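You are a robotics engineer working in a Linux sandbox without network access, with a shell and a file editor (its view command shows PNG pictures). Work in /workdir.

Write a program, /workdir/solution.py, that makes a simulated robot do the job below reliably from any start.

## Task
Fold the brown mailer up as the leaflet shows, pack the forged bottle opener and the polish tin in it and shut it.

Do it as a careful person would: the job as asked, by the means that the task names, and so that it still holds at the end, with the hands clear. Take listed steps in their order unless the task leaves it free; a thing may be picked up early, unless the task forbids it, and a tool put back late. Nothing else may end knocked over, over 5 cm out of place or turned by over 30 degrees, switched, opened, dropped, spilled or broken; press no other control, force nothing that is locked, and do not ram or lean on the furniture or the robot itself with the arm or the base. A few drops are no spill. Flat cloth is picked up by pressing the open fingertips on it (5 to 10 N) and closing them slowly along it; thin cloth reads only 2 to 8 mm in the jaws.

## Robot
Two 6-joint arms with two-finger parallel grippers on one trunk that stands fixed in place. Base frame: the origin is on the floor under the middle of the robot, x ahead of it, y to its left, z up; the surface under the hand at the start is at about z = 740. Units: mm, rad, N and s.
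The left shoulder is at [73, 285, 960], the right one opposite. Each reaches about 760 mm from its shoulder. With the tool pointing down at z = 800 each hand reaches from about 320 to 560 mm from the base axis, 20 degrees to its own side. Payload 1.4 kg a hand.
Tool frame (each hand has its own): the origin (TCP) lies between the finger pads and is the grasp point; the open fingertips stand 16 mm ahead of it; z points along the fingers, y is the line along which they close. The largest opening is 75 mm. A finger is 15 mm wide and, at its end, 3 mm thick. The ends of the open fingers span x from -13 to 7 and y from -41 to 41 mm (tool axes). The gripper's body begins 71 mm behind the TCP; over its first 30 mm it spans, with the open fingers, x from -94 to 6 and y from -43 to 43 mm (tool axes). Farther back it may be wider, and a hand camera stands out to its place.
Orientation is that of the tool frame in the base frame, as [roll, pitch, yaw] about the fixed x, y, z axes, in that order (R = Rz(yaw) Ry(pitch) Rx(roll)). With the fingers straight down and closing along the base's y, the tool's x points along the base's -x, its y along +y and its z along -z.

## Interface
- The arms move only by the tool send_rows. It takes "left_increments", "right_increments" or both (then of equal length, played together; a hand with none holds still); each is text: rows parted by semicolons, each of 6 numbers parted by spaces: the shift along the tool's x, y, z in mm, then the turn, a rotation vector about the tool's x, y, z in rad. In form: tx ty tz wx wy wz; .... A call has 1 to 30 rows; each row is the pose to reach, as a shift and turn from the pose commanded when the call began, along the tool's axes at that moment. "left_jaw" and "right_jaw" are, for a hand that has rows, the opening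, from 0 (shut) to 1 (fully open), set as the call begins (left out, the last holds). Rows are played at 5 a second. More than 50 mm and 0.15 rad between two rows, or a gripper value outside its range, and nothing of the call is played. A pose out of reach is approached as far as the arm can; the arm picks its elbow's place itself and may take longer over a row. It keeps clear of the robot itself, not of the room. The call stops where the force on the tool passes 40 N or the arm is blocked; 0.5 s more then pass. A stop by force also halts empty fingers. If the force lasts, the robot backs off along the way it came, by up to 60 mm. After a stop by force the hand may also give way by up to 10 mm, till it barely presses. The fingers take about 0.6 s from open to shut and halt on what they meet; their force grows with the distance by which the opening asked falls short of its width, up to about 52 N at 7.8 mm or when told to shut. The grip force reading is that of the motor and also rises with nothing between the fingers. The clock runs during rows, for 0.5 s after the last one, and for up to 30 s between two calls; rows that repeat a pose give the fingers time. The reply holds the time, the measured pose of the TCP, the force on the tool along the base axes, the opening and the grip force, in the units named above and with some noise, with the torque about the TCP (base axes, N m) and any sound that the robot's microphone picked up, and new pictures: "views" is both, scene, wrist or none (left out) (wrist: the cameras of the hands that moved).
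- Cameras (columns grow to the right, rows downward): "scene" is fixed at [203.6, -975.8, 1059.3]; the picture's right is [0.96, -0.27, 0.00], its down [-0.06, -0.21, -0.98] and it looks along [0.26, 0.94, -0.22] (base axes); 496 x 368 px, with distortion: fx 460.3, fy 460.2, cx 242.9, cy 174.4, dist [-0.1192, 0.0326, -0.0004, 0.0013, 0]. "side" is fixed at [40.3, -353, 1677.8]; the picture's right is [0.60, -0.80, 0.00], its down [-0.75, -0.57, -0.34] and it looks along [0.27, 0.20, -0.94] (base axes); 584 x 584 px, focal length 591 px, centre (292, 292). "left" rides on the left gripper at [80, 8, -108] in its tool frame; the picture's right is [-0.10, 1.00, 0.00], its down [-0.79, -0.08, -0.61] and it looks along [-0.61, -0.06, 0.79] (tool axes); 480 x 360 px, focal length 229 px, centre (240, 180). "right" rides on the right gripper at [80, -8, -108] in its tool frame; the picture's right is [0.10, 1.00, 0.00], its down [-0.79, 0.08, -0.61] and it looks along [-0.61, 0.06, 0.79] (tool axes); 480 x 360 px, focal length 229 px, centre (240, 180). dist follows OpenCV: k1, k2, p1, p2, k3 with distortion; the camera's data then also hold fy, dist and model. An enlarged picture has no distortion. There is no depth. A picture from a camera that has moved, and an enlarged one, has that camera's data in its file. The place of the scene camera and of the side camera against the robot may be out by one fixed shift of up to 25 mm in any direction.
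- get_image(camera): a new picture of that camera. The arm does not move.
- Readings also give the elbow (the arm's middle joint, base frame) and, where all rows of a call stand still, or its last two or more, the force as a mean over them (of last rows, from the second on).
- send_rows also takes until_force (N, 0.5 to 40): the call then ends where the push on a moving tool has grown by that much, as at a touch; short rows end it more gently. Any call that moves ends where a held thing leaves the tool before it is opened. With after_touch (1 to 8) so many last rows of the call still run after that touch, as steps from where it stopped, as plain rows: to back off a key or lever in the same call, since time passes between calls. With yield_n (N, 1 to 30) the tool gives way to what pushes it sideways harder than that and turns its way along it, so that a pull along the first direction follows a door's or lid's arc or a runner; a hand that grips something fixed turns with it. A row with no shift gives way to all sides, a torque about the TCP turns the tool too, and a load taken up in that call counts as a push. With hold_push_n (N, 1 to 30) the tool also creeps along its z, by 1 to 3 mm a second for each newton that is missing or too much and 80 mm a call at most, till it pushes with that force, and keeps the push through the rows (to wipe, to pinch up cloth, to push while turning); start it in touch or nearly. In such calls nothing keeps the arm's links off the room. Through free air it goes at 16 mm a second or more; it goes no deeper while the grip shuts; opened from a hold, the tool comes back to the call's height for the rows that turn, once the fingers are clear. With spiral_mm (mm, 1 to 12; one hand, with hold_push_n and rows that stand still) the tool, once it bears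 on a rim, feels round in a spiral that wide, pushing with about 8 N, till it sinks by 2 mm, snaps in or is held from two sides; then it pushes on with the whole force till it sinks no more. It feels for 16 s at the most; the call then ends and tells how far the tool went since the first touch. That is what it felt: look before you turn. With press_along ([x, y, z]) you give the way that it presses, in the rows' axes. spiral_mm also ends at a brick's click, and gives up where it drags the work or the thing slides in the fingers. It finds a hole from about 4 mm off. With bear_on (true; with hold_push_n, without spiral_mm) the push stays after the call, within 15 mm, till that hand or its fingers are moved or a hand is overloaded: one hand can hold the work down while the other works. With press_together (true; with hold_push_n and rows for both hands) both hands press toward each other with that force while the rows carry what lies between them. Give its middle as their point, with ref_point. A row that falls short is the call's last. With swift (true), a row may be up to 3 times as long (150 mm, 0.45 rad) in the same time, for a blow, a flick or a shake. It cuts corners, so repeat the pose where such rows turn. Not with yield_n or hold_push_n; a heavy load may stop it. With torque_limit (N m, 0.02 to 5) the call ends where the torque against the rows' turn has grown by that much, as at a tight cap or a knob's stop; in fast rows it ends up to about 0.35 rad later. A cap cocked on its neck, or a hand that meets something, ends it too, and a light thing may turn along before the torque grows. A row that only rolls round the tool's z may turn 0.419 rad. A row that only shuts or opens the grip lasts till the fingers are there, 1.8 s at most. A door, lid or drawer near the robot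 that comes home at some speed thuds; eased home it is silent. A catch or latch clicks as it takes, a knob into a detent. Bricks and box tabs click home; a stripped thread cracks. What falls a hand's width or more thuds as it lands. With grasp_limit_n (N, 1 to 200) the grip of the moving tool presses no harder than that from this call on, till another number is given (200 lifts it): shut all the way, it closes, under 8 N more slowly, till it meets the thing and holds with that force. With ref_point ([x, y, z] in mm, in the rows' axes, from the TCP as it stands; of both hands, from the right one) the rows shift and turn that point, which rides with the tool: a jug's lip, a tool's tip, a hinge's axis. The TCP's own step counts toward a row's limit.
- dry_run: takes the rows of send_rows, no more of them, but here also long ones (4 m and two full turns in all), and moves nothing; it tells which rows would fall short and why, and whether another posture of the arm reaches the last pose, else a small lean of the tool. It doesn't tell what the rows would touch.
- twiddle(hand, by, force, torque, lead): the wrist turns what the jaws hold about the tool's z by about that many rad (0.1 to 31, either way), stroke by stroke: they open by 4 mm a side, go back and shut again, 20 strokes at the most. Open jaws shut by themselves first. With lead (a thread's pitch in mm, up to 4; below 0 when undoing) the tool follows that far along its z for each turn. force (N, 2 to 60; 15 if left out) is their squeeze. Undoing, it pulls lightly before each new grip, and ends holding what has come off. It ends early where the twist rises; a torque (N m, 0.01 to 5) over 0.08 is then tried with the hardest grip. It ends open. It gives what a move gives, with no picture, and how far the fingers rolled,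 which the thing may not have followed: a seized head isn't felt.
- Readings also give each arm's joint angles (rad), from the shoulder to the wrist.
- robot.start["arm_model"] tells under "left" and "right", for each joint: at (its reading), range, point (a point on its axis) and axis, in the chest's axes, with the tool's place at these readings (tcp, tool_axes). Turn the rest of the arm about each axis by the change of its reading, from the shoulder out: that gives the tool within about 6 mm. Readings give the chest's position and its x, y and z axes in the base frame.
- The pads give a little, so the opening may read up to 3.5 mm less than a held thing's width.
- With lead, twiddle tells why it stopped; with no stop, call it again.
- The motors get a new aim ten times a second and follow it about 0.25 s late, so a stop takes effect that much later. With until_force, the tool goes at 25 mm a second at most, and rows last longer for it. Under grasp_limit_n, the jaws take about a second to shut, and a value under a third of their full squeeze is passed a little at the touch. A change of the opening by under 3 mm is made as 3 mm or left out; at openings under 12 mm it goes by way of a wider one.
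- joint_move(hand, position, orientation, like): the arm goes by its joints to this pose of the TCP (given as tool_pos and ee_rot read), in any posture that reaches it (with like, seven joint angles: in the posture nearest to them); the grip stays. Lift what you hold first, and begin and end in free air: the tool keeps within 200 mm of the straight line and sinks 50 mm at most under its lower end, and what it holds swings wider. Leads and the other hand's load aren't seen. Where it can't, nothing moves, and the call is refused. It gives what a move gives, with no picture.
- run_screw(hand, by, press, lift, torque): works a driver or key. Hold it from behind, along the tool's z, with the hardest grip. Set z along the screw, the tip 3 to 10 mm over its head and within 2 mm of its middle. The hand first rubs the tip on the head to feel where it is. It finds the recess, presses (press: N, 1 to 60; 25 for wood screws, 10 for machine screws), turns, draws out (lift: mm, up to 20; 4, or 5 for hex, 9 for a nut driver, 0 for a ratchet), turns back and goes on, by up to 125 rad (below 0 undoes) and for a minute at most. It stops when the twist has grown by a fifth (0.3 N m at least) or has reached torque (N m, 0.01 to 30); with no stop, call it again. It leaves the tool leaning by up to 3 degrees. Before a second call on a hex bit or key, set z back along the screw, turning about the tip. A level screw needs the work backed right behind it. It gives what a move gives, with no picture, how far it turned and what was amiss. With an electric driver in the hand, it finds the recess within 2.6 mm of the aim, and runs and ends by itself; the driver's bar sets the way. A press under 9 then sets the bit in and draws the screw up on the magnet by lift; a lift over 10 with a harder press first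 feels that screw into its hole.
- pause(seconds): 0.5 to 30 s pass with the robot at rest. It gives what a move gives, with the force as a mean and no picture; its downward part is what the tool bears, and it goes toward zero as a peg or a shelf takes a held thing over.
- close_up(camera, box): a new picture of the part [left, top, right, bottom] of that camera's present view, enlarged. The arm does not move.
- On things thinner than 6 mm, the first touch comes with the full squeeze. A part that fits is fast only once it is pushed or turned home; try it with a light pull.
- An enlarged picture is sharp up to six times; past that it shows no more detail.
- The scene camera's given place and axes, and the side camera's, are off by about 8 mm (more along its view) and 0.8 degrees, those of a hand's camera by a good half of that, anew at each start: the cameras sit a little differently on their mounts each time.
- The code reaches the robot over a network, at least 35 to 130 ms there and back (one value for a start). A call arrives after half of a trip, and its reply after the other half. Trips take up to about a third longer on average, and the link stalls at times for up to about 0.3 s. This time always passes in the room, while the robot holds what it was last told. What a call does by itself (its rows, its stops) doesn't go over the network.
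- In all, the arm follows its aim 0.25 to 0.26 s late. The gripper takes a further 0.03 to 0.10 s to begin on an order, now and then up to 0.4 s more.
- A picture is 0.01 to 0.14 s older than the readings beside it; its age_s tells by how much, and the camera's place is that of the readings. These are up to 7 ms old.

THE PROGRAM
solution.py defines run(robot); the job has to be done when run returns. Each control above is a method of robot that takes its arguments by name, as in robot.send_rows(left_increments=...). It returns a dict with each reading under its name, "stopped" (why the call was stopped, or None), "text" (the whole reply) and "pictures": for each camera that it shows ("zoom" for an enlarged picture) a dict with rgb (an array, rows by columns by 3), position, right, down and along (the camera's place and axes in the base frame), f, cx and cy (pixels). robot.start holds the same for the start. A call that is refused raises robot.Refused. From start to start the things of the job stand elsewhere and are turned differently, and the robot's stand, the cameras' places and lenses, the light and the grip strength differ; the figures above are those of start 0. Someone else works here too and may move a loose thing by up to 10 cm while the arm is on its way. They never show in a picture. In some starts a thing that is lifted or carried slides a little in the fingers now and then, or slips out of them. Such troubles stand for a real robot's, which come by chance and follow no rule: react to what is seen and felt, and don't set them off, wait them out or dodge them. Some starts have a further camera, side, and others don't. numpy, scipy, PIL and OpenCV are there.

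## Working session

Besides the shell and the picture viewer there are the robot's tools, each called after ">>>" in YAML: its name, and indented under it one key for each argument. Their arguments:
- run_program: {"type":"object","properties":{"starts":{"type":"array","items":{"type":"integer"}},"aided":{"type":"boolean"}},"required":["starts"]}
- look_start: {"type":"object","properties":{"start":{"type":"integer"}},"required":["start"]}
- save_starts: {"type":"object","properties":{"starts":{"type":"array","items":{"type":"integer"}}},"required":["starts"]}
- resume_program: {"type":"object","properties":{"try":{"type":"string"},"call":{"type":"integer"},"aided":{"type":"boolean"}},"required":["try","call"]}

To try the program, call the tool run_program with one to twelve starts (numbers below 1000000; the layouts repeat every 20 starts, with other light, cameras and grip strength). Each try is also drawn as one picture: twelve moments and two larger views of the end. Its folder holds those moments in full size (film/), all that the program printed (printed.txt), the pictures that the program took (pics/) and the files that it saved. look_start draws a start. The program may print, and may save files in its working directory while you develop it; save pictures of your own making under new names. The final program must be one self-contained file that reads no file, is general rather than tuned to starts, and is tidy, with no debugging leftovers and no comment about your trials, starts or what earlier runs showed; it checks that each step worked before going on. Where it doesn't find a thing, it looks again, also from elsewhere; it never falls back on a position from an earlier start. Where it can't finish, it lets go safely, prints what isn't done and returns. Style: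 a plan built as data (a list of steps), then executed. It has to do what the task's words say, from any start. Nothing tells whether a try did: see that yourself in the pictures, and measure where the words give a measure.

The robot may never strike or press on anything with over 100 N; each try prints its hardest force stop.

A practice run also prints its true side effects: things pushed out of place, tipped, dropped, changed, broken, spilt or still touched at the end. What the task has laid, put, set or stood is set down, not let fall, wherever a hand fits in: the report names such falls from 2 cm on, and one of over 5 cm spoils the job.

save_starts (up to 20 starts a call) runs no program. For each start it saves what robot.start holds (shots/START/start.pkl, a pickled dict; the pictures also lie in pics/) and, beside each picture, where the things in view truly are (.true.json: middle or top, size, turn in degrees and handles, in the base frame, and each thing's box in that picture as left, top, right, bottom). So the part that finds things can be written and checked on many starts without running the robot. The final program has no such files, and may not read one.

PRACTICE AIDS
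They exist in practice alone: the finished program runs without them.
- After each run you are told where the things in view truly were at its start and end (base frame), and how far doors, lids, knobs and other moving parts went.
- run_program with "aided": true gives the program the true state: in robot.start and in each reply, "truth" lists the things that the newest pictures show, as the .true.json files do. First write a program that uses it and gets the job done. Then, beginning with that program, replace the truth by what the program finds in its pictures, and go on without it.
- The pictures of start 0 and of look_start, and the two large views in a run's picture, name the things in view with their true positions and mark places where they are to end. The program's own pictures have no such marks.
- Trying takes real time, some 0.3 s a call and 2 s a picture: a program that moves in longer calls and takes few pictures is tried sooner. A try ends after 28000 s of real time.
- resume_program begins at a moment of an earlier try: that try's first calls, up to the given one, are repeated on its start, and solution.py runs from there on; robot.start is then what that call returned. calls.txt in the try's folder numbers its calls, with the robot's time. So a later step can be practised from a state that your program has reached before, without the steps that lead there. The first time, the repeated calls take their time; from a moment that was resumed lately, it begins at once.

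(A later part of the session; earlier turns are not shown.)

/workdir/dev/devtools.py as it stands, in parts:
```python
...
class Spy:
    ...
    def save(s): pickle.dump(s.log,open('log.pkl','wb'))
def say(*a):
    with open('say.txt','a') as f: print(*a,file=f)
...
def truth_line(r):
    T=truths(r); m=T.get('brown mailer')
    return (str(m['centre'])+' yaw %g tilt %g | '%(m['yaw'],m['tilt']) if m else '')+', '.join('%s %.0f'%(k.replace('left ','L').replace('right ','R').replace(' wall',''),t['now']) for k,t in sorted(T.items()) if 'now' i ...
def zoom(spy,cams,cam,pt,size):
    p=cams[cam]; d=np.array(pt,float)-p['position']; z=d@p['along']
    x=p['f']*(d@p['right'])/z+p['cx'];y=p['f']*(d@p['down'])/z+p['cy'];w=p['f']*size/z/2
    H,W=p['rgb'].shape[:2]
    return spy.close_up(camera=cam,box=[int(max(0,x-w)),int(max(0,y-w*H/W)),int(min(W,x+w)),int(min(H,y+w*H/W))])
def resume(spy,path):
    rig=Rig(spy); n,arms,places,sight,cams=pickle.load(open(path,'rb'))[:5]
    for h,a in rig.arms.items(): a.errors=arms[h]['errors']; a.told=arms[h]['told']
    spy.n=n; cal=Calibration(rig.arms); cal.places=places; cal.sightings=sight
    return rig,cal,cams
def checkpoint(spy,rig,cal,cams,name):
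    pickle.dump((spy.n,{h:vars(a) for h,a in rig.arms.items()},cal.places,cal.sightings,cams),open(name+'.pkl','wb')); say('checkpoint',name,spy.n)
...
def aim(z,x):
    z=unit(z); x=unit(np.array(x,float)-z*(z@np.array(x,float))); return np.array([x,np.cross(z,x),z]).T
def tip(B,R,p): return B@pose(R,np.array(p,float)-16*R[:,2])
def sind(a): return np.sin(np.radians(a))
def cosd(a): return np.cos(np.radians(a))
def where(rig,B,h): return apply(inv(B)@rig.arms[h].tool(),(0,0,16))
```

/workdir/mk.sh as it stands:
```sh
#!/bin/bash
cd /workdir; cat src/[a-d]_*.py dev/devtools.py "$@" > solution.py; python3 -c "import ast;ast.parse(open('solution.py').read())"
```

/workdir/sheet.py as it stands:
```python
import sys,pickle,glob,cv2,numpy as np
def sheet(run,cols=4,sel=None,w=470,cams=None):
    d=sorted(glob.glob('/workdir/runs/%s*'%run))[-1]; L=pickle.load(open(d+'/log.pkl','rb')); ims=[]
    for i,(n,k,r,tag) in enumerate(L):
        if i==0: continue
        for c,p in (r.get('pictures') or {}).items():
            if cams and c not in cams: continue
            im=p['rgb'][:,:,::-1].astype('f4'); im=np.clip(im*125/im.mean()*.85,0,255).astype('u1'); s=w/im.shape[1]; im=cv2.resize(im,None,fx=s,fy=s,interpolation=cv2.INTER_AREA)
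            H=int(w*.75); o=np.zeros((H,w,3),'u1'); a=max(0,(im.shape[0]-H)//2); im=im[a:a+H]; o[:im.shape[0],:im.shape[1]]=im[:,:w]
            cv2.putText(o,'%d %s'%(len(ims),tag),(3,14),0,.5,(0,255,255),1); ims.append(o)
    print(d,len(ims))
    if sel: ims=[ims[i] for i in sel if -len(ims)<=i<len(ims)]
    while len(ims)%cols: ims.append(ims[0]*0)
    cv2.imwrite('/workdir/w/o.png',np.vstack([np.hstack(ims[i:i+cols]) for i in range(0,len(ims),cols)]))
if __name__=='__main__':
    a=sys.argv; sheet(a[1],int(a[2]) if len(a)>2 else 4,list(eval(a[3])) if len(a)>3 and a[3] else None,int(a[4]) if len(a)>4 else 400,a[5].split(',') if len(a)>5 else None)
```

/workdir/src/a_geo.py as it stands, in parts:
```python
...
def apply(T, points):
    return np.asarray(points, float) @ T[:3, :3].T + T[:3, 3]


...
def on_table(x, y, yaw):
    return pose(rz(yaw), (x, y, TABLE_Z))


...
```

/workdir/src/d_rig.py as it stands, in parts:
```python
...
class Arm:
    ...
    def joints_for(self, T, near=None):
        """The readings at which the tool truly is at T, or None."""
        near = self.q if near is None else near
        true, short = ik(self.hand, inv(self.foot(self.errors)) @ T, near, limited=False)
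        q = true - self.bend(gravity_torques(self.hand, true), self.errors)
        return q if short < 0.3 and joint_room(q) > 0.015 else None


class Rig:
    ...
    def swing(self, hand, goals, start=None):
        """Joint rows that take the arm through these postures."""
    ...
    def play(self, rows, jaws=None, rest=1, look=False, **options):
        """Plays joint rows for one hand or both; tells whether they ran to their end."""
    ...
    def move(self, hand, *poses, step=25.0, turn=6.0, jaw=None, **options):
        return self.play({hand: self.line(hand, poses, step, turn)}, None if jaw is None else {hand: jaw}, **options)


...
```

>>> resume_program:
  try: "008_start4"
  call: 10
  aided: true

```text
start 4: the program ran to its end; ended at 107 s after 51 calls; force stops 0; side effects: wares box is still touched; picture: runs/009_start4/film.png
truly, at the start (base frame, mm): brown mailer middle [350.0, -43.0, 741.0], turned -95.0 degrees; forged bottle opener middle [582.0, -356.0, 750.0], turned -98.0 degrees; brown mailer inside top [354.0, -43.0, 743.0], turned -95.0 degrees; polish tin middle [524.0, 154.0, 750.0], turned -44.0 degrees; brown mailer left inner wall middle [365.0, 141.0, 741.0], turned to 0.0 degrees (shut 90.0, open 0.0); brown mailer right inner wall middle [335.0, -227.0, 741.0], turned to 0.0 degrees (shut 90.0, open 0.0); brown mailer left wall top middle [362.0, 111.0, 741.0], turned to 0.0 degrees (shut 90.0, open 0.0); brown mailer right wall top middle [337.0, -197.0, 741.0], turned to 0.0 degrees (shut 90.0, open 0.0); brown mailer left front ear middle [278.0, 83.0, 741.0], turned to -0.0 degrees (shut 90.0, open 0.0); brown mailer left outer wall middle [360.0, 82.0, 741.0], turned to -0.0 degrees (shut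 90.0, open 0.0); brown mailer right front ear middle [259.0, -156.0, 741.0], turned to -0.0 degrees (shut 90.0, open 0.0); brown mailer right outer wall middle [340.0, -168.0, 741.0], turned to -0.0 degrees (shut 90.0, open 0.0); brown mailer left back ear middle [441.0, 70.0, 741.0], turned to 0.0 degrees (shut 90.0, open 0.0)
truly, at the end (base frame, mm): brown mailer middle [350.0, -44.0, 741.0], turned -95.0 degrees; forged bottle opener middle [582.0, -356.0, 750.0], turned -98.0 degrees; brown mailer inside top [354.0, -44.0, 743.0], turned -95.0 degrees; polish tin middle [524.0, 154.0, 750.0], turned -44.0 degrees; brown mailer left outer wall middle [360.0, 81.0, 741.0], turned to 0.0 degrees (shut 90.0, open 0.0); brown mailer left wall top middle [362.0, 111.0, 742.0], turned to -0.0 degrees (shut 90.0, open 0.0); brown mailer front wall middle [267.0, -37.0, 742.0], turned to 0.0 degrees (shut 90.0, open 0.0); brown mailer right front ear middle [259.0, -157.0, 742.0], turned to -0.0 degrees (shut 90.0, open 0.0); brown mailer left front ear middle [278.0, 82.0, 742.0], turned to 0.0 degrees (shut 90.0, open 0.0); brown mailer left back ear middle [441.0, 69.0, 742.0], turned to 0.0 degrees (shut 90.0, open 0.0); brown mailer left inner wall middle [364.0, 140.0, 742.0], turned to -0.0 degrees (shut 90.0, open 0.0); brown mailer right outer wall middle [340.0, -168.0, 741.0], turned to -0.0 degrees (shut 90.0, open 0.0); brown mailer back wall middle [432.0, -50.0, 741.0], turned to 0.0 degrees (shut 90.0, open 0.0); brown mailer right wall top middle [337.0, -198.0, 742.0], turned to -0.0 degrees (shut 90.0, open 0.0); brown mailer right inner wall middle [335.0, -227.0, 742.0], turned to -0.0 degrees (shut 90.0, open 0.0); brown mailer left lid wing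 middle [523.0, 49.0, 741.0], turned to 0.0 degrees (shut 90.0, open 0.0)
truly, parts that move: brown mailer left inner wall turns from 90 (shut) to 0 (open) degrees: 0 at the start, 0 to 0 on the way, -0 at the end; brown mailer right inner wall turns from 90 (shut) to 0 (open) degrees: 0 at the start, 0 to 0 on the way, -0 at the end; brown mailer left wall top turns from 90 (shut) to 0 (open) degrees: 0 at the start, 0 to 0 on the way, -0 at the end; brown mailer right wall top turns from 90 (shut) to 0 (open) degrees: 0 at the start, 0 to 0 on the way, -0 at the end; brown mailer left front ear turns from 90 (shut) to 0 (open) degrees: -0 at the start, -0 to -0 on the way, 0 at the end; brown mailer left outer wall turns from 90 (shut) to 0 (open) degrees: -0 at the start, -0 to -0 on the way, 0 at the end; brown mailer right front ear turns from 90 (shut) to 0 (open) degrees: -0 at the start, -0 to -0 on the way, -0 at the end; brown mailer right outer wall turns from 90 (shut) to 0 (open) degrees: -0 at the start, -0 to -0 on the way, -0 at the end
```

```bash
cd /workdir; cat runs/009*/say.txt; python3 sheet.py 009
```

```text
  !! 11 None ["right hand out of reach, approached as far as the arm can: row 6 (row 6: the arm would meet the robot's body; short by 10.0 mm and 0.052 rad)"]
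10 left [-78.6   1.2  12.5] [-0.4  0.1  1.2]
6 left [-79.8   0.6   7.9] [-0.4 -0.2  1.3]
4 left [-79.7   0.8   5.4] [ 0.1 -0.2  1.3]
3 left [-79.6   1.1   4.3] [ 0.  -0.1  1.6]
2 left [-80.    0.1   3.4] [-2.8  1.   2.1]
1 left [-79.5   0.5   3.4] [ 0.9 -0.2  3.4]
0 left [-79.   -0.3   3.4] [ 1.2 -0.1  3.3]
-2 left [-78.5  -0.    3.1] [-0.7  1.6  7.2]
-4 left [-78.   -1.2   2.4] [ 1.5  2.6 10.9]
  !! 21 None ["right hand out of reach, approached as far as the arm can: row 4 (row 4: the arm would meet the robot's body; short by 4.0 mm and 0.017 rad)"]
10 right [  59.8 -105.3   35. ] [0.8 0.5 2.2]
  !! 22 None ["right hand out of reach, approached as far as the arm can: row 1 (row 1: the arm would meet the robot's body; short by 8.0 mm and 0.017 rad)"]
4 right [  60.2 -105.4   34.7] [ 0.3 -0.3  1.7]
  !! 23 None ["right hand out of reach, approached as far as the arm can: row 1 (row 1: the arm would meet the robot's body; short by 10.0 mm and 0.017 rad)"]
2 right [  60.2 -105.4   34.7] [ 0.2 -0.9  1.3]
  !! 24 None ["right hand out of reach, approached as far as the arm can: row 1 (row 1: the arm would meet the robot's body; short by 9.0 mm and 0.017 rad)"]
1 right [  60.2 -105.4   34.7] [-0.1 -0.9  0.8]
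  !! 25 None ["right hand out of reach, approached as far as the arm can: row 1 (row 1: the arm would meet the robot's body; short by 10.0 mm and 0.017 rad)"]
0 right [  60.2 -105.4   34.7] [ 0.1 -0.1  2.1]
  !! 26 None ["right hand out of reach, approached as far as the arm can: row 1 (row 1: the arm would meet the robot's body; short by 10.0 mm and 0.017 rad)"]
-1 right [  60.2 -105.4   34.7] [ 0.3 -0.4  0.6]
  !! 27 None ["right hand out of reach, approached as far as the arm can: row 2 (row 2: the arm would meet the robot's body; short by 4.0 mm and 0.0 rad)"]
-113 right [  60.2 -105.4   34.7] [ 0.7 -0.4  0.7]
  !! 28 None ["right hand out of reach, approached as far as the arm can: row 2 (row 2: the arm would meet the robot's body; short by 4.0 mm and 0.0 rad)"]
-110 right [  60.2 -105.4   34.7] [ 0.2 -0.9  1.2]
  !! 29 None ["right hand out of reach, approached as far as the arm can: row 2 (row 2: the arm would meet the robot's body; short by 4.0 mm and 0.017 rad)"]
-108 right [  60.2 -105.4   34.7] [-0.1 -0.2  0.9]
  !! 30 None ["right hand out of reach, approached as far as the arm can: row 2 (row 2: the arm would meet the robot's body; short by 3.0 mm and 0.0 rad)"]
-106 right [  60.2 -105.3   33.7] [-0.8 -2.7  1.1]
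  !! 31 None ["right hand out of reach, approached as far as the arm can: row 5 (row 5: the arm would meet the robot's body; short by 4.0 mm and 0.017 rad)"]
-104 right [  60.4 -104.6   28.8] [-0.3  0.1  1.1]
edge [350.0, -43.0, 741.0] yaw -95 tilt 0 | 
  !! 33 None ["right hand out of reach, approached as far as the arm can: row 2 (row 2: the arm would meet the robot's body; short by 4.0 mm and 0.017 rad)"]
5 right [  60.4 -104.6   28.8] [ 0.2 -0.2  1.3]
  !! 34 None ["right hand out of reach, approached as far as the arm can: row 2 (row 2: the arm would meet the robot's body; short by 3.0 mm and 0.017 rad)"]
10 right [  60.4 -104.6   28.8] [-0.3  0.   1.7]
  !! 35 None ["right hand out of reach, approached as far as the arm can: row 2 (row 2: the arm would meet the robot's body; short by 4.0 mm and 0.017 rad)"]
20 right [  60.4 -104.6   28.8] [-0.4 -0.1  0.3]
30 right [ 59.8 -97.4  25.8] [ 0.1 -0.3  1.3]
30 [350.0, -43.0, 741.0] yaw -95 tilt 0 | 
45 right [ 59.9 -83.9  29.6] [-0.1  0.3 -1.7]
at 45 [350.0, -43.0, 741.0] yaw -95 tilt 0 | 
10 right [ 61.  -95.1   8.8] [ 1.  -0.4  1.1]
back [350.0, -43.0, 741.0] yaw -95 tilt 0 | 
70 right [ 60.2 -69.4  38.1] [-0.4  1.  -1.5]
at 70 [350.0, -43.0, 741.0] yaw -95 tilt 0 | 
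15 right [ 59.8 -94.3  11.7] [ 0.1 -2.   1.3]
back [350.0, -43.0, 741.0] yaw -95 tilt 0 | 
90 right [ 59.7 -56.4  41.3] [-1.1 -2.2  0.7]
at 90 [350.0, -43.0, 741.0] yaw -95 tilt 0 | 
35 right [ 60.3 -88.9  24.6] [ 0.8 -0.6  1.7]
back [350.0, -43.0, 741.0] yaw -95 tilt 0 | 
105 right [ 61.  -44.6  39.7] [-1.5 -2.2  1.1]
at 105 [350.0, -44.0, 741.0] yaw -95 tilt 0 | 
50 right [ 60.7 -81.5  31.3] [ 0.3 -0.4  1.6]
back [350.0, -44.0, 741.0] yaw -95 tilt 0 | 
120 right [ 61.  -36.5  35.8] [-1.6 -1.5  0.9]
at 120 [350.0, -44.0, 741.0] yaw -95 tilt 0 | 
65 right [ 59.9 -72.   37.6] [0.8 0.3 0.1]
back [350.0, -44.0, 741.0] yaw -95 tilt 0 | 
135 right [ 60.4 -27.6  29.4] [-1.5 -2.   1.1]
at 135 [350.0, -44.0, 741.0] yaw -95 tilt 0 | 
80 right [ 60.3 -61.9  40.1] [ 1.2  1.7 -1.2]
back [350.0, -44.0, 741.0] yaw -95 tilt 0 | 
checkpoint s 61
/workdir/runs/009_start4 14
```

View /workdir/w/o.png

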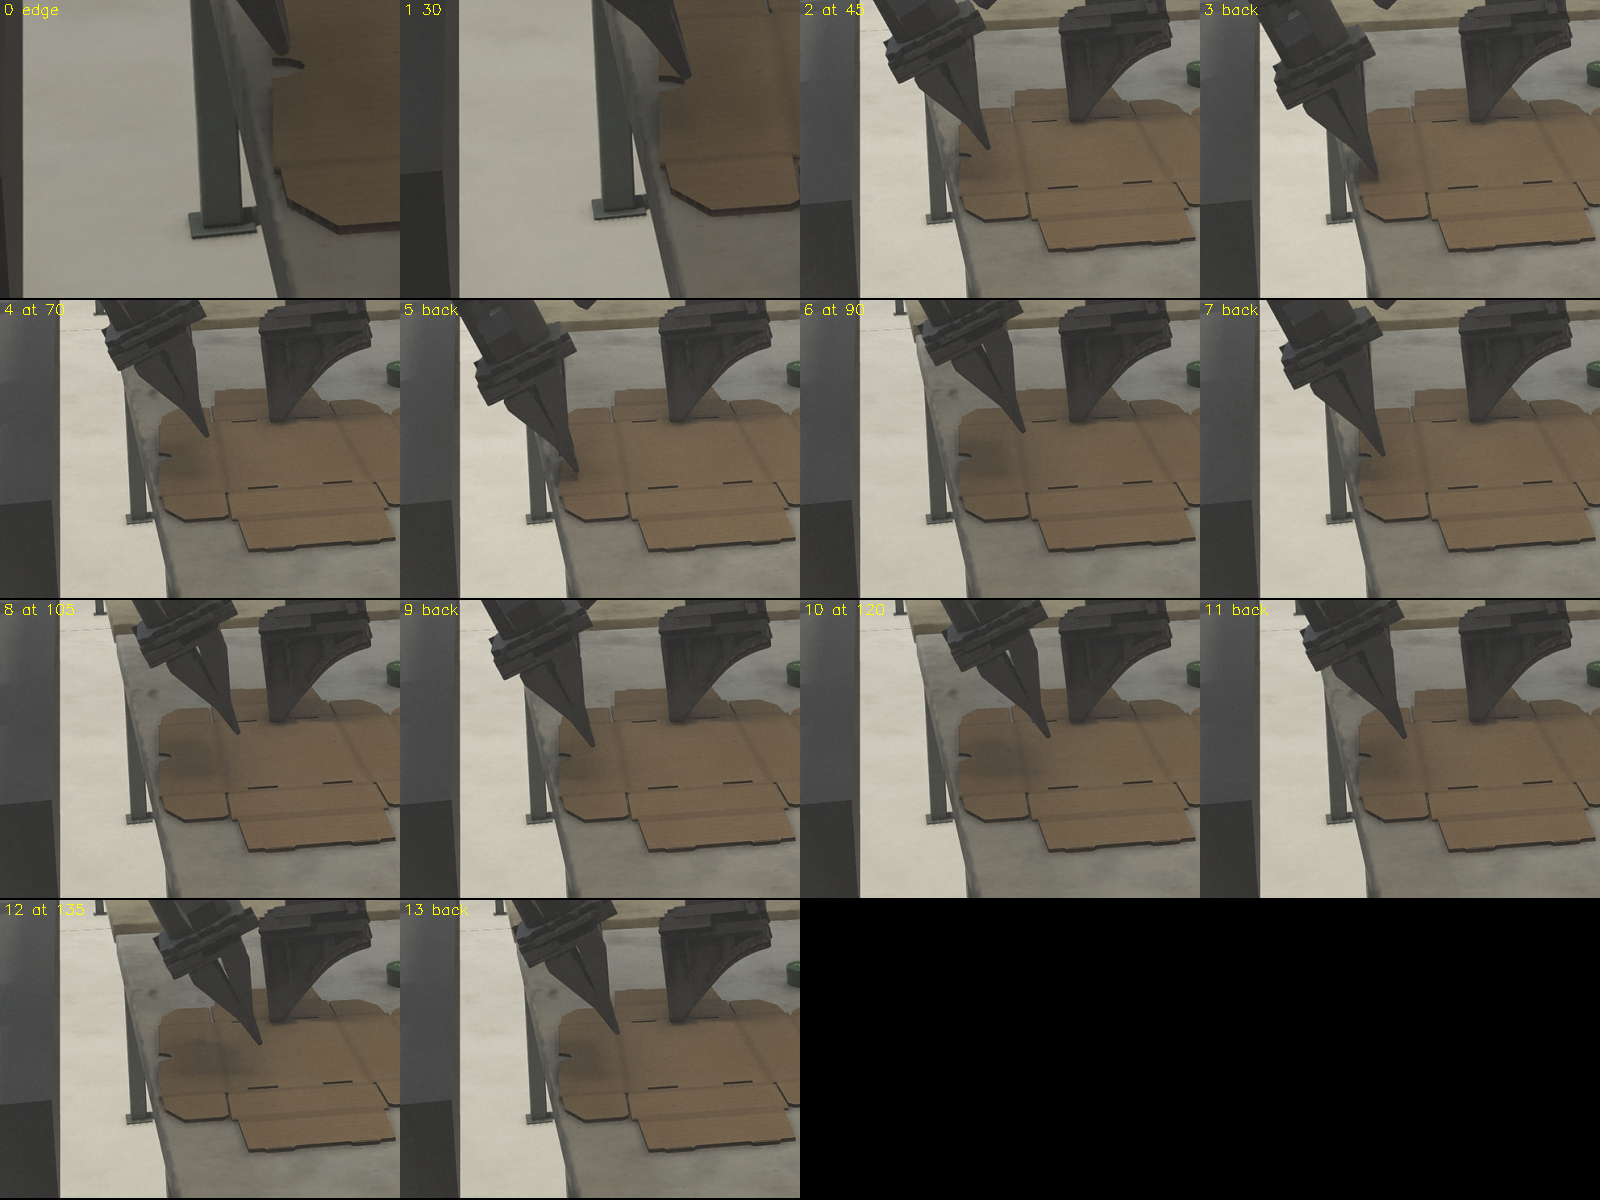

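```bash
cd /workdir; cat > dev/x1.py <<'E'
def run(robot):
    spy=Spy(robot)
    try:
        rig,cal,cams=resume(spy,'/workdir/runs/008_start4/state.pkl'); B=on_table(*cal.places[0])
        def snap(tag,pt=(0,-50,20),size=330,cam='scene'):
            spy.tag=tag; r=zoom(spy,cams,cam,apply(B,pt),size); say(tag,truth_line(r))
        def st(h,tag=''): say(tag,h,where(rig,B,h),rig.arms[h].force)
        RL=aim((sind(25),0,-cosd(25)),(-.3,-1,0))
        RR=aim((0,sind(3),-cosd(3)),(1,0,0))
        rig.play({'left':rig.swing('left',[rig.arms['left'].joints_for(tip(B,RL,(-80,0,40)))]),'right':rig.swing('right',[rig.arms['right'].joints_for(tip(B,RR,(70,-115,60)))])},jaws={'left':0,'right':0})
        rig.move('left',tip(B,RL,(-80,0,10)),tip(B,RL,(-80,0,-5)),step=10,rest=3); st('left')
        for z in (10,2,0,-1):
            rig.move('right',tip(B,RR,(70,-115,z)),step=10,rest=3); st('right',z)
        for v in (-111,-109,-107,-105):
            rig.move('right',tip(B,RR,(70,v,-1)),step=2,rest=3); st('right',v)
        snap('edge',(70,-109,10),120)
        arc=lambda a,r,dz=0:tip(B,RR,(70,-56.4-r*cosd(a),1.5+r*sind(a)-dz))
        for a in (10,20,30):
            rig.move('right',arc(a,49,3),step=2,rest=3); st('right',a)
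        snap('30',(60,-109,10),150)
        rig.move('right',*[arc(a,49,3) for a in (35,40,45,50)],step=2,rest=3); st('right',50); snap('50')
        last=50
        for top in (70,90,105,120,135):
            rig.move('right',*[arc(a,42) for a in range(last,top+1,5)],step=5,rest=3); st('right',top); snap('at %d'%top)
            last=max(top-55,10)
            rig.move('right',*[arc(a,42) for a in range(top,last-1,-5)],step=5,rest=3); st('right',last); snap('back')
        checkpoint(spy,rig,cal,cams,'s')
    finally: spy.save()
E
./mk.sh dev/x1.py
```

```text
(no output)
```

>>> resume_program:
  try: "008_start4"
  call: 10
  aided: true

```text
start 4: the program ran to its end; ended at 97 s after 37 calls; force stops 0; side effects: wares box is still touched; picture: runs/010_start4/film.png
truly, at the start (base frame, mm): brown mailer middle [350.0, -43.0, 741.0], turned -95.0 degrees; forged bottle opener middle [582.0, -356.0, 750.0], turned -98.0 degrees; brown mailer inside top [354.0, -43.0, 743.0], turned -95.0 degrees; polish tin middle [524.0, 154.0, 750.0], turned -44.0 degrees; brown mailer left inner wall middle [365.0, 141.0, 741.0], turned to 0.0 degrees (shut 90.0, open 0.0); brown mailer right inner wall middle [335.0, -227.0, 741.0], turned to 0.0 degrees (shut 90.0, open 0.0); brown mailer left wall top middle [362.0, 111.0, 741.0], turned to 0.0 degrees (shut 90.0, open 0.0); brown mailer right wall top middle [337.0, -197.0, 741.0], turned to 0.0 degrees (shut 90.0, open 0.0); brown mailer left front ear middle [278.0, 83.0, 741.0], turned to -0.0 degrees (shut 90.0, open 0.0); brown mailer left outer wall middle [360.0, 82.0, 741.0], turned to -0.0 degrees (shut 90.0, open 0.0); brown mailer right front ear middle [259.0, -156.0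, 741.0], turned to -0.0 degrees (shut 90.0, open 0.0); brown mailer right outer wall middle [340.0, -168.0, 741.0], turned to -0.0 degrees (shut 90.0, open 0.0); brown mailer left back ear middle [441.0, 70.0, 741.0], turned to 0.0 degrees (shut 90.0, open 0.0)
truly, at the end (base frame, mm): brown mailer middle [350.0, -44.0, 741.0], turned -95.0 degrees; forged bottle opener middle [582.0, -356.0, 750.0], turned -98.0 degrees; brown mailer inside top [353.0, -45.0, 743.0], turned -95.0 degrees; polish tin middle [524.0, 154.0, 750.0], turned -44.0 degrees; brown mailer left outer wall middle [359.0, 80.0, 742.0], turned to 0.0 degrees (shut 90.0, open 0.0); brown mailer left wall top middle [362.0, 110.0, 742.0], turned to -0.0 degrees (shut 90.0, open 0.0); brown mailer right front ear middle [259.0, -157.0, 742.0], turned to -0.0 degrees (shut 90.0, open 0.0); brown mailer left front ear middle [278.0, 81.0, 742.0], turned to 0.0 degrees (shut 90.0, open 0.0); brown mailer left back ear middle [440.0, 69.0, 742.0], turned to 0.0 degrees (shut 90.0, open 0.0); brown mailer front wall middle [267.0, -38.0, 742.0], turned to 0.1 degrees (shut 90.0, open 0.0); brown mailer left inner wall middle [364.0, 139.0, 742.0], turned to -0.0 degrees (shut 90.0, open 0.0); brown mailer right outer wall middle [340.0, -169.0, 742.0], turned to -0.0 degrees (shut 90.0, open 0.0); brown mailer right wall top middle [337.0, -199.0, 742.0], turned to -0.0 degrees (shut 90.0, open 0.0); brown mailer back wall middle [432.0, -51.0, 742.0], turned to 0.0 degrees (shut 90.0, open 0.0); brown mailer right inner wall middle [335.0, -228.0, 742.0], turned to -0.0 degrees (shut 90.0, open 0.0); brown mailer right back ear middle [421.0, -170.0, 742.0], turned to -0.0 degrees (shut 90.0, open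 0.0)
truly, parts that move: brown mailer left inner wall turns from 90 (shut) to 0 (open) degrees: 0 at the start, 0 to 0 on the way, -0 at the end; brown mailer right inner wall turns from 90 (shut) to 0 (open) degrees: 0 at the start, 0 to 0 on the way, -0 at the end; brown mailer left wall top turns from 90 (shut) to 0 (open) degrees: 0 at the start, 0 to 0 on the way, -0 at the end; brown mailer right wall top turns from 90 (shut) to 0 (open) degrees: 0 at the start, 0 to 0 on the way, -0 at the end; brown mailer left front ear turns from 90 (shut) to 0 (open) degrees: -0 at the start, -0 to -0 on the way, 0 at the end; brown mailer left outer wall turns from 90 (shut) to 0 (open) degrees: -0 at the start, -0 to -0 on the way, 0 at the end; brown mailer right front ear turns from 90 (shut) to 0 (open) degrees: -0 at the start, -0 to -0 on the way, -0 at the end; brown mailer right outer wall turns from 90 (shut) to 0 (open) degrees: -0 at the start, -0 to -0 on the way, -0 at the end
```

```bash
cd /workdir; cat runs/010*/say.txt; python3 sheet.py 010 5 '' 320
```

```text
 left [-77.5  -1.3   2.3] [-0.4  4.9 14.5]
10 right [  69.8 -117.    11.3] [-0.   0.   1.1]
2 right [  71.  -116.3    1.8] [-1.5 -1.2  1.2]
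0 right [  70.5 -115.7    0.4] [-1.   0.   1.4]
-1 right [  70.7 -115.1   -0.7] [-1.  -0.1  1.4]
-111 right [  71.7 -115.4    0. ] [-2.7 -0.7 -0.7]
-109 right [  71.2 -114.8    0.2] [-3.2 -0.5 -0.9]
-107 right [  71.2 -114.4   -0.1] [-4.4 -1.   2.4]
-105 right [  71.7 -114.8   -0.7] [-4.8 -0.5  2.7]
edge [350.0, -43.0, 741.0] yaw -95 tilt 0 | 
10 right [  70.1 -106.6    6.7] [ 0.3  0.2 -1.9]
20 right [  68.4 -104.4   15.1] [ 0.   0.1 -1.8]
30 right [  69.8 -101.2   22.5] [ 0.4  2.  -1.3]
30 [350.0, -43.0, 741.0] yaw -95 tilt 0 | 
50 right [ 69.9 -88.4  35.9] [-0.5  0.1 -1.1]
50 [350.0, -44.0, 741.0] yaw -95 tilt 0 | 
70 right [ 70.2 -71.1  41.8] [-2.1 -1.7  0.8]
at 70 [350.0, -44.0, 741.0] yaw -95 tilt 0 | 
15 right [ 70.3 -98.1  12.9] [ 0.4 -0.6  1.3]
back [350.0, -44.0, 741.0] yaw -95 tilt 0 | 
90 right [ 69.7 -56.8  43.9] [-1.4 -0.9  0.1]
at 90 [350.0, -44.0, 741.0] yaw -95 tilt 0 | 
35 right [ 70.9 -91.8  26.9] [ 0.4 -0.3  1.1]
back [350.0, -44.0, 741.0] yaw -95 tilt 0 | 
105 right [ 69.  -43.9  42.4] [-1.8 -1.1  0.7]
at 105 [350.0, -44.0, 741.0] yaw -95 tilt 0 | 
50 right [ 70.1 -83.4  34.8] [ 1.3  0.9 -0.3]
back [350.0, -44.0, 741.0] yaw -95 tilt 0 | 
120 right [ 70.9 -35.9  39. ] [-2.5 -1.9  1. ]
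at 120 [350.0, -44.0, 741.0] yaw -95 tilt 0 | 
65 right [ 70.3 -74.3  40.2] [ 1.8  1.2 -0.3]
back [350.0, -44.0, 741.0] yaw -95 tilt 0 | 
135 right [ 70.3 -27.3  32.1] [-1.5 -0.7  0.9]
at 135 [350.0, -44.0, 741.0] yaw -95 tilt 0 | 
80 right [ 70.2 -63.9  44. ] [ 1.5  0.9 -0.2]
back [350.0, -44.0, 741.0] yaw -95 tilt 0 | 
checkpoint s 47
/workdir/runs/010_start4 13
```

View /workdir/w/o.png

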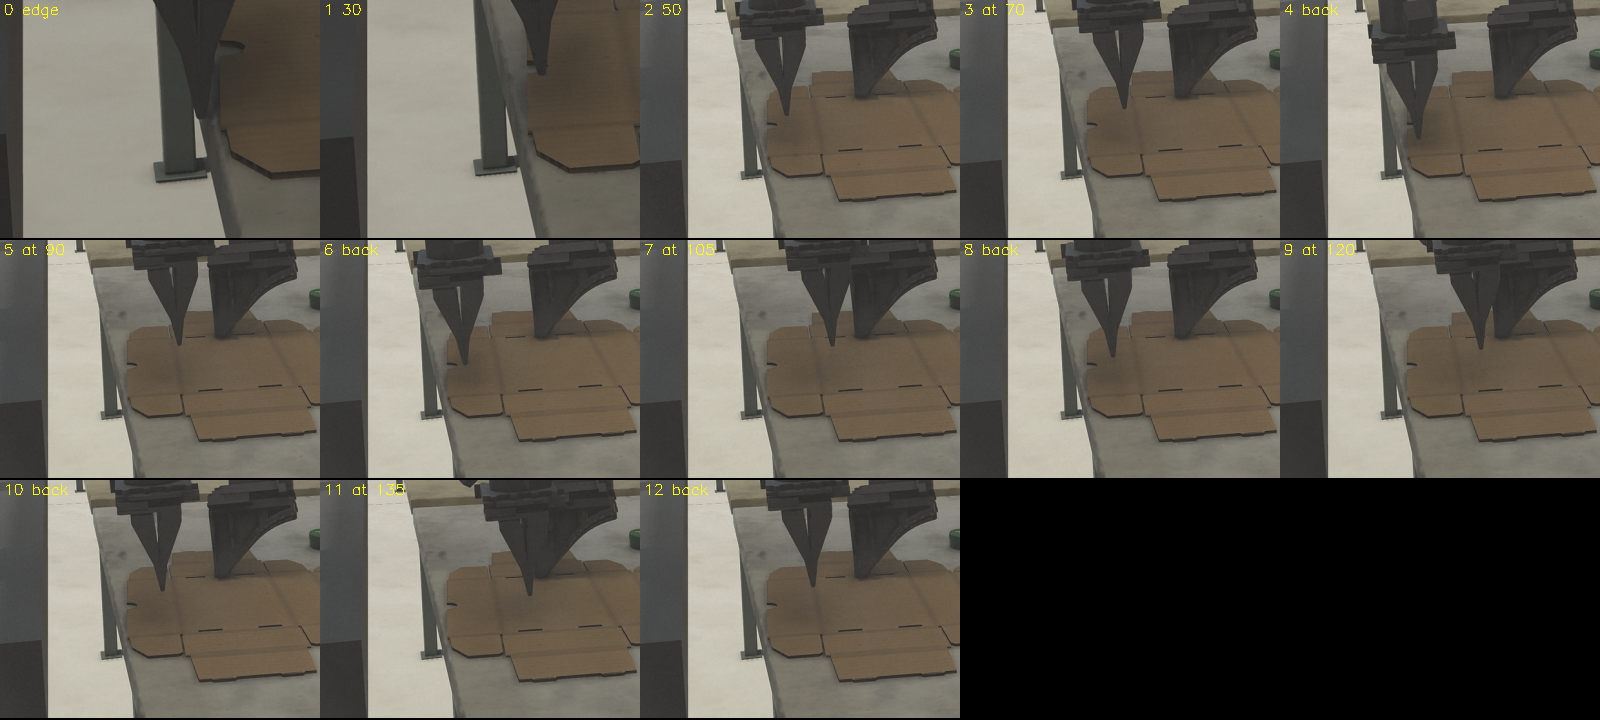

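```bash
cd /workdir; cat > dev/x1.py <<'E'
def run(robot):
    spy=Spy(robot)
    try:
        rig,cal,cams=resume(spy,'/workdir/runs/008_start4/state.pkl'); B=on_table(*cal.places[0])
        def snap(tag,pt=(0,-50,20),size=330,cam='scene'):
            spy.tag=tag; r=zoom(spy,cams,cam,apply(B,pt),size); say(tag,truth_line(r))
        def st(h,tag=''): say(tag,h,where(rig,B,h),rig.arms[h].force)
        RL=aim((sind(25),0,-cosd(25)),(-.3,-1,0))
        RR=aim((0,0,-1),(0,-1,0))
        rig.play({'left':rig.swing('left',[rig.arms['left'].joints_for(tip(B,RL,(20,0,40)))]),'right':rig.swing('right',[rig.arms['right'].joints_for(tip(B,RR,(220,0,40)))])},jaws={'left':0,'right':0})
        rig.move('left',tip(B,RL,(20,0,10)),tip(B,RL,(20,0,-5)),step=10,rest=3); st('left')
        for t in (0,20,40,55):
            RR=aim((-sind(t),0,-cosd(t)),(0,-1,0))
            rig.move('right',tip(B,RR,(218,0,30)),tip(B,RR,(218,0,8)),rest=1)
            rig.move('right',tip(B,RR,(218,0,-1.5)),step=5,rest=2); st('right','tilt %d'%t)
            rig.move('right',tip(B,RR,(208,0,-1.5)),step=3,rest=2); st('right')
            rig.move('right',tip(B,RR,(198,0,-1.5)),step=3,rest=2); st('right')
            rig.move('right',tip(B,RR,(198,0,4)),step=2,rest=2); st('right')
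            rig.move('right',tip(B,RR,(196,0,14)),step=2,rest=2); st('right')
            snap('tilt %d'%t,(190,0,10),150)
            rig.move('right',tip(B,RR,(222,0,14)),step=5)
        checkpoint(spy,rig,cal,cams,'s')
    finally: spy.save()
E
./mk.sh dev/x1.py
```

```text
(no output)
```

>>> resume_program:
  try: "008_start4"
  call: 10
  aided: true

```text
start 4: the program ran to its end; ended at 86 s after 34 calls; force stops 0; side effects: wares box is still touched; picture: runs/011_start4/film.png
truly, at the start (base frame, mm): brown mailer middle [350.0, -43.0, 741.0], turned -95.0 degrees; forged bottle opener middle [582.0, -356.0, 750.0], turned -98.0 degrees; brown mailer inside top [354.0, -43.0, 743.0], turned -95.0 degrees; polish tin middle [524.0, 154.0, 750.0], turned -44.0 degrees; brown mailer left inner wall middle [365.0, 141.0, 741.0], turned to 0.0 degrees (shut 90.0, open 0.0); brown mailer right inner wall middle [335.0, -227.0, 741.0], turned to 0.0 degrees (shut 90.0, open 0.0); brown mailer left wall top middle [362.0, 111.0, 741.0], turned to 0.0 degrees (shut 90.0, open 0.0); brown mailer right wall top middle [337.0, -197.0, 741.0], turned to 0.0 degrees (shut 90.0, open 0.0); brown mailer left front ear middle [278.0, 83.0, 741.0], turned to -0.0 degrees (shut 90.0, open 0.0); brown mailer left outer wall middle [360.0, 82.0, 741.0], turned to -0.0 degrees (shut 90.0, open 0.0); brown mailer right front ear middle [259.0, -156.0, 741.0], turned to -0.0 degrees (shut 90.0, open 0.0); brown mailer right outer wall middle [340.0, -168.0, 741.0], turned to -0.0 degrees (shut 90.0, open 0.0); brown mailer left back ear middle [441.0, 70.0, 741.0], turned to 0.0 degrees (shut 90.0, open 0.0)
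truly, at the end (base frame, mm): brown mailer middle [350.0, -37.0, 741.0], turned -95.0 degrees; forged bottle opener middle [582.0, -356.0, 750.0], turned -98.0 degrees; brown mailer inside top [354.0, -37.0, 743.0], turned -95.0 degrees; polish tin middle [524.0, 154.0, 750.0], turned -44.0 degrees; brown mailer right inner wall middle [334.0, -220.0, 742.0], turned to 0.1 degrees (shut 90.0, open 0.0); brown mailer back wall middle [433.0, -44.0, 742.0], turned to 0.0 degrees (shut 90.0, open 0.0); brown mailer front wall middle [267.0, -30.0, 742.0], turned to 0.1 degrees (shut 90.0, open 0.0); brown mailer right wall top middle [337.0, -191.0, 742.0], turned to -0.0 degrees (shut 90.0, open 0.0); brown mailer right outer wall middle [339.0, -161.0, 741.0], turned to 0.0 degrees (shut 90.0, open 0.0); brown mailer right back ear middle [421.0, -163.0, 742.0], turned to 0.0 degrees (shut 90.0, open 0.0); brown mailer right front ear middle [258.0, -149.0, 742.0], turned to 0.0 degrees (shut 90.0, open 0.0); brown mailer left outer wall middle [360.0, 88.0, 742.0], turned to 0.0 degrees (shut 90.0, open 0.0); brown mailer left back ear middle [441.0, 76.0, 742.0], turned to 0.0 degrees (shut 90.0, open 0.0); brown mailer left front ear middle [279.0, 89.0, 742.0], turned to 0.0 degrees (shut 90.0, open 0.0); brown mailer lid middle [514.0, -51.0, 742.0], turned to -0.0 degrees (shut 90.0, open 0.0); brown mailer left wall top middle [363.0, 117.0, 742.0], turned to 0.0 degrees (shut 90.0, open 0.0)
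truly, parts that move: brown mailer left inner wall turns from 90 (shut) to 0 (open) degrees: 0 at the start, 0 to 0 on the way, 0 at the end; brown mailer right inner wall turns from 90 (shut) to 0 (open) degrees: 0 at the start, 0 to 3.2 on the way, 0.1 at the end; brown mailer left wall top turns from 90 (shut) to 0 (open) degrees: 0 at the start, 0 to 0 on the way, 0 at the end; brown mailer right wall top turns from 90 (shut) to 0 (open) degrees: 0 at the start, 0 to 3.5 on the way, -0 at the end; brown mailer left front ear turns from 90 (shut) to 0 (open) degrees: -0 at the start, -0 to -0 on the way, 0 at the end; brown mailer left outer wall turns from 90 (shut) to 0 (open) degrees: -0 at the start, -0 to -0 on the way, 0 at the end; brown mailer right front ear turns from 90 (shut) to 0 (open) degrees: -0 at the start, -0 to -0 on the way, 0 at the end; brown mailer right outer wall turns from 90 (shut) to 0 (open) degrees: -0 at the start, -0 to 4.2 on the way, 0 at the end
```

```bash
cd /workdir; cat runs/011*/say.txt; python3 sheet.py 011 4 '' 320
```

```text
 left [22.  -2.1  2.1] [ 0.6  3.8 12.6]
tilt 0 right [217.1  -0.7   0.4] [-1.4 -0.2  1.9]
 right [209.9  -0.3  -0. ] [-0.1 -1.8  0.6]
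 right [208.7   0.2  -0.1] [-2.1 -4.8  2.6]
 right [209.    0.3   4.8] [ 1.9 -2.6 -1.5]
 right [207.7   0.3  13.1] [ 0.2 -4.6 -2. ]
tilt 0 [350.0, -43.0, 741.0] yaw -95 tilt 0 | Rinner 3, Router 3, Rwall top 4
tilt 20 right [218.1  -0.1   0.2] [-1.4 -0.5  7.4]
 right [215.6  -0.4   0.2] [ 0.8 -7.9 11.2]
 right [214.9  -1.7  -0.9] [  1.9 -13.3  22.2]
 right [208.5  -1.1   1.1] [-0.  -3.8 -1.7]
 right [208.   -1.2  10.7] [ 1.6 -3.6 -1.7]
tilt 20 [350.0, -43.0, 741.0] yaw -95 tilt 0 | Rinner 2, Router 4, Rwall top 2
tilt 40 right [217.8   0.4   1. ] [ 0.2 -1.1  4.8]
 right [209.3   0.6   0.7] [ 0.5 -7.5  7.7]
 right [207.3  -0.1   0.1] [  1.  -17.3  15.6]
 right [207.9   0.5   1.2] [  1.5 -11.2   5.1]
 right [208.    0.1   5.9] [ 1.2 -8.8 -2. ]
tilt 40 [350.0, -43.0, 741.0] yaw -95 tilt 0 | Rinner 1, Router 2, Rwall top 1
tilt 55 right [216.6  -0.1   1.4] [-0.8  0.3  2. ]
 right [209.2  -0.4   1.5] [-0.2 -7.6  3.1]
 right [201.2  -2.    1.3] [ -0.4 -14.4   7.8]
 right [202.   -2.4   1.7] [-0.2 -9.2  1.8]
 right [197.8  -1.   12.5] [ 1.4 -1.5 -2.2]
tilt 55 [350.0, -37.0, 741.0] yaw -95 tilt 0 | 
checkpoint s 44
/workdir/runs/011_start4 4
```

View /workdir/w/o.png

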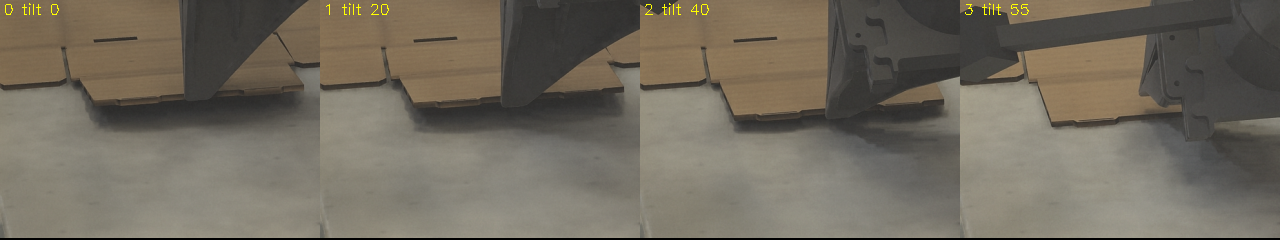

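```bash
cd /workdir; cat > dev/x1.py <<'E'
def run(robot):
    spy=Spy(robot)
    try:
        rig,cal,cams=resume(spy,'/workdir/runs/008_start4/state.pkl'); B=on_table(*cal.places[0])
        def snap(tag,pt=(0,-50,20),size=330,cam='scene'):
            spy.tag=tag; r=zoom(spy,cams,cam,apply(B,pt),size); say(tag,truth_line(r))
        def st(h,tag=''): say(tag,h,where(rig,B,h),rig.arms[h].force)
        RH=aim((-sind(25),0,-cosd(25)),(.3,-1,0))
        RW=aim((0,sind(3),-cosd(3)),(-1,0,0))
        rig.play({'right':rig.swing('right',[rig.arms['right'].joints_for(tip(B,RH,(80,15,40)))]),'left':rig.swing('left',[rig.arms['left'].joints_for(tip(B,RW,(-70,-115,60)))])},jaws={'left':0,'right':0})
        rig.move('right',tip(B,RH,(80,15,10)),tip(B,RH,(80,15,-5)),step=10,rest=3); st('right')
        rig.move('left',tip(B,RW,(-70,-115,10)),tip(B,RW,(-70,-115,-1)),step=8,rest=3); st('left')
        rig.move('left',tip(B,RW,(-70,-100,-1)),step=3,rest=3); st('left')
        arc=lambda a,r,dz=0,dv=0:tip(B,RW,(-70,-56.4-r*cosd(a)+dv,1.5+r*sind(a)-dz))
        for a in (10,20,30):
            rig.move('left',arc(a,52.6,2,8),step=2,rest=3); st('left',a)
        snap('30',(-60,-109,10),150)
        rig.move('left',*[arc(a,52.6,3,8) for a in (35,40,45,50)],step=2,rest=3); st('left',50); snap('50')
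        last=50
        for top in (70,90,105,120,135):
            rig.move('left',*[arc(a,42) for a in range(last,top+1,5)],step=5,rest=3); st('left',top); snap('at %d'%top)
            last=max(top-65,10)
            rig.move('left',*[arc(a,42) for a in range(top,last-1,-5)],step=5,rest=3); st('left',last); snap('back')
        spy.pause(seconds=10); snap('10 s')
        spy.pause(seconds=30); snap('40 s')
        checkpoint(spy,rig,cal,cams,'s')
    finally: spy.save()
E
./mk.sh dev/x1.py
```

```text
(no output)
```

>>> resume_program:
  try: "008_start4"
  call: 10
  aided: true

```text
start 4: the program ran to its end; ended at 134 s after 34 calls; force stops 0; side effects: wares box is still touched; picture: runs/012_start4/film.png
truly, at the start (base frame, mm): brown mailer middle [350.0, -43.0, 741.0], turned -95.0 degrees; forged bottle opener middle [582.0, -356.0, 750.0], turned -98.0 degrees; brown mailer inside top [354.0, -43.0, 743.0], turned -95.0 degrees; polish tin middle [524.0, 154.0, 750.0], turned -44.0 degrees; brown mailer left inner wall middle [365.0, 141.0, 741.0], turned to 0.0 degrees (shut 90.0, open 0.0); brown mailer right inner wall middle [335.0, -227.0, 741.0], turned to 0.0 degrees (shut 90.0, open 0.0); brown mailer left wall top middle [362.0, 111.0, 741.0], turned to 0.0 degrees (shut 90.0, open 0.0); brown mailer right wall top middle [337.0, -197.0, 741.0], turned to 0.0 degrees (shut 90.0, open 0.0); brown mailer left front ear middle [278.0, 83.0, 741.0], turned to -0.0 degrees (shut 90.0, open 0.0); brown mailer left outer wall middle [360.0, 82.0, 741.0], turned to -0.0 degrees (shut 90.0, open 0.0); brown mailer right front ear middle [259.0, -156.0, 741.0], turned to -0.0 degrees (shut 90.0, open 0.0); brown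 mailer right outer wall middle [340.0, -168.0, 741.0], turned to -0.0 degrees (shut 90.0, open 0.0); brown mailer left back ear middle [441.0, 70.0, 741.0], turned to 0.0 degrees (shut 90.0, open 0.0)
truly, at the end (base frame, mm): brown mailer middle [350.0, -39.0, 741.0], turned -96.0 degrees; forged bottle opener middle [582.0, -356.0, 750.0], turned -98.0 degrees; brown mailer inside top [354.0, -40.0, 743.0], turned -96.0 degrees; polish tin middle [524.0, 154.0, 750.0], turned -44.0 degrees; brown mailer right outer wall middle [338.0, -164.0, 742.0], turned to 0.0 degrees (shut 90.0, open 0.0); brown mailer right wall top middle [336.0, -193.0, 742.0], turned to -0.0 degrees (shut 90.0, open 0.0); brown mailer right back ear middle [420.0, -166.0, 742.0], turned to 0.0 degrees (shut 90.0, open 0.0); brown mailer left front ear middle [281.0, 88.0, 742.0], turned to -0.0 degrees (shut 90.0, open 0.0); brown mailer front wall middle [268.0, -31.0, 742.0], turned to 1.3 degrees (shut 90.0, open 0.0); brown mailer right inner wall middle [333.0, -223.0, 742.0], turned to -0.0 degrees (shut 90.0, open 0.0); brown mailer right front ear middle [258.0, -150.0, 742.0], turned to 0.0 degrees (shut 90.0, open 0.0); brown mailer left outer wall middle [362.0, 85.0, 741.0], turned to -0.0 degrees (shut 90.0, open 0.0); brown mailer back wall middle [433.0, -47.0, 741.0], turned to 0.0 degrees (shut 90.0, open 0.0); brown mailer left wall top middle [365.0, 115.0, 742.0], turned to -0.0 degrees (shut 90.0, open 0.0); brown mailer left inner wall middle [368.0, 144.0, 742.0], turned to -0.0 degrees (shut 90.0, open 0.0); brown mailer right lid wing middle [505.0, -161.0, 741.0], turned to 0.0 degrees (shut 90.0, open 0.0)
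truly, parts that move: brown mailer left inner wall turns from 90 (shut) to 0 (open) degrees: 0 at the start, 0 to 0 on the way, -0 at the end; brown mailer right inner wall turns from 90 (shut) to 0 (open) degrees: 0 at the start, 0 to 0 on the way, -0 at the end; brown mailer left wall top turns from 90 (shut) to 0 (open) degrees: 0 at the start, 0 to 0 on the way, -0 at the end; brown mailer right wall top turns from 90 (shut) to 0 (open) degrees: 0 at the start, 0 to 0 on the way, -0 at the end; brown mailer left front ear turns from 90 (shut) to 0 (open) degrees: -0 at the start, -0 to -0 on the way, -0 at the end; brown mailer left outer wall turns from 90 (shut) to 0 (open) degrees: -0 at the start, -0 to -0 on the way, -0 at the end; brown mailer right front ear turns from 90 (shut) to 0 (open) degrees: -0 at the start, -0 to -0 on the way, 0 at the end; brown mailer right outer wall turns from 90 (shut) to 0 (open) degrees: -0 at the start, -0 to -0 on the way, 0 at the end
```

```bash
cd /workdir; cat runs/012*/say.txt; python3 sheet.py 012 5 '' 280
```

```text
 right [78.9 13.7  3. ] [-0.7 -7.2 18.9]
 left [ -71.9 -118.3   -0.3] [-1.  -0.1  3.8]
 left [ -72.2 -113.3   -0.3] [-5.7  1.4  6.4]
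10 left [ -70.8 -104.6    8.2] [ 0.2 -0.6 -1.4]
20 left [-69.  -99.3  16.8] [-0.1 -0.6 -1.1]
30 left [-69.2 -96.5  25.2] [-0.2 -0.7 -1.4]
30 [351.0, -42.0, 741.0] yaw -95 tilt 0 | front 1
50 left [-69.5 -83.5  38.2] [-0.9  0.2 -0.8]
50 [351.0, -42.0, 741.0] yaw -95 tilt 0 | front 1
70 left [-69.3 -71.7  40.4] [-1.7  2.1  0.5]
at 70 [351.0, -42.0, 741.0] yaw -95 tilt 0 | front 1
10 left [-69.4 -98.5   9.5] [-0.1  0.7  1.3]
back [351.0, -41.0, 741.0] yaw -95 tilt 0 | front 1
90 left [-70.  -57.9  43.4] [-2.3  2.2  0.3]
at 90 [351.0, -41.0, 741.0] yaw -95 tilt 0 | front 1
25 left [-70.2 -95.7  20.8] [0.4 0.4 1.2]
back [351.0, -41.0, 741.0] yaw -95 tilt 0 | front 1
105 left [-69.4 -46.8  42.2] [-2.   2.5  0.6]
at 105 [351.0, -41.0, 741.0] yaw -95 tilt 0 | front 1
40 left [-70.2 -89.4  29.1] [ 1.1 -1.1 -0.1]
back [351.0, -41.0, 741.0] yaw -95 tilt 0 | front 1
120 left [-69.9 -36.2  38.4] [-2.1  2.1  0.6]
at 120 [351.0, -41.0, 741.0] yaw -95 tilt 0 | front 1
55 left [-69.7 -80.9  35.9] [ 1.3 -1.1 -0.4]
back [351.0, -41.0, 741.0] yaw -95 tilt 0 | front 1
135 left [-70.1 -27.4  32. ] [-2.2  2.   0.7]
at 135 [351.0, -40.0, 741.0] yaw -95 tilt 0 | front 1
70 left [-70.6 -71.8  41. ] [ 1.9 -2.3 -1.1]
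back [351.0, -40.0, 741.0] yaw -95 tilt 0 | front 1
10 s [351.0, -40.0, 741.0] yaw -95 tilt 0 | front 1
40 s [350.0, -39.0, 741.0] yaw -96 tilt 0 | front 1
checkpoint s 44
/workdir/runs/012_start4 14
```

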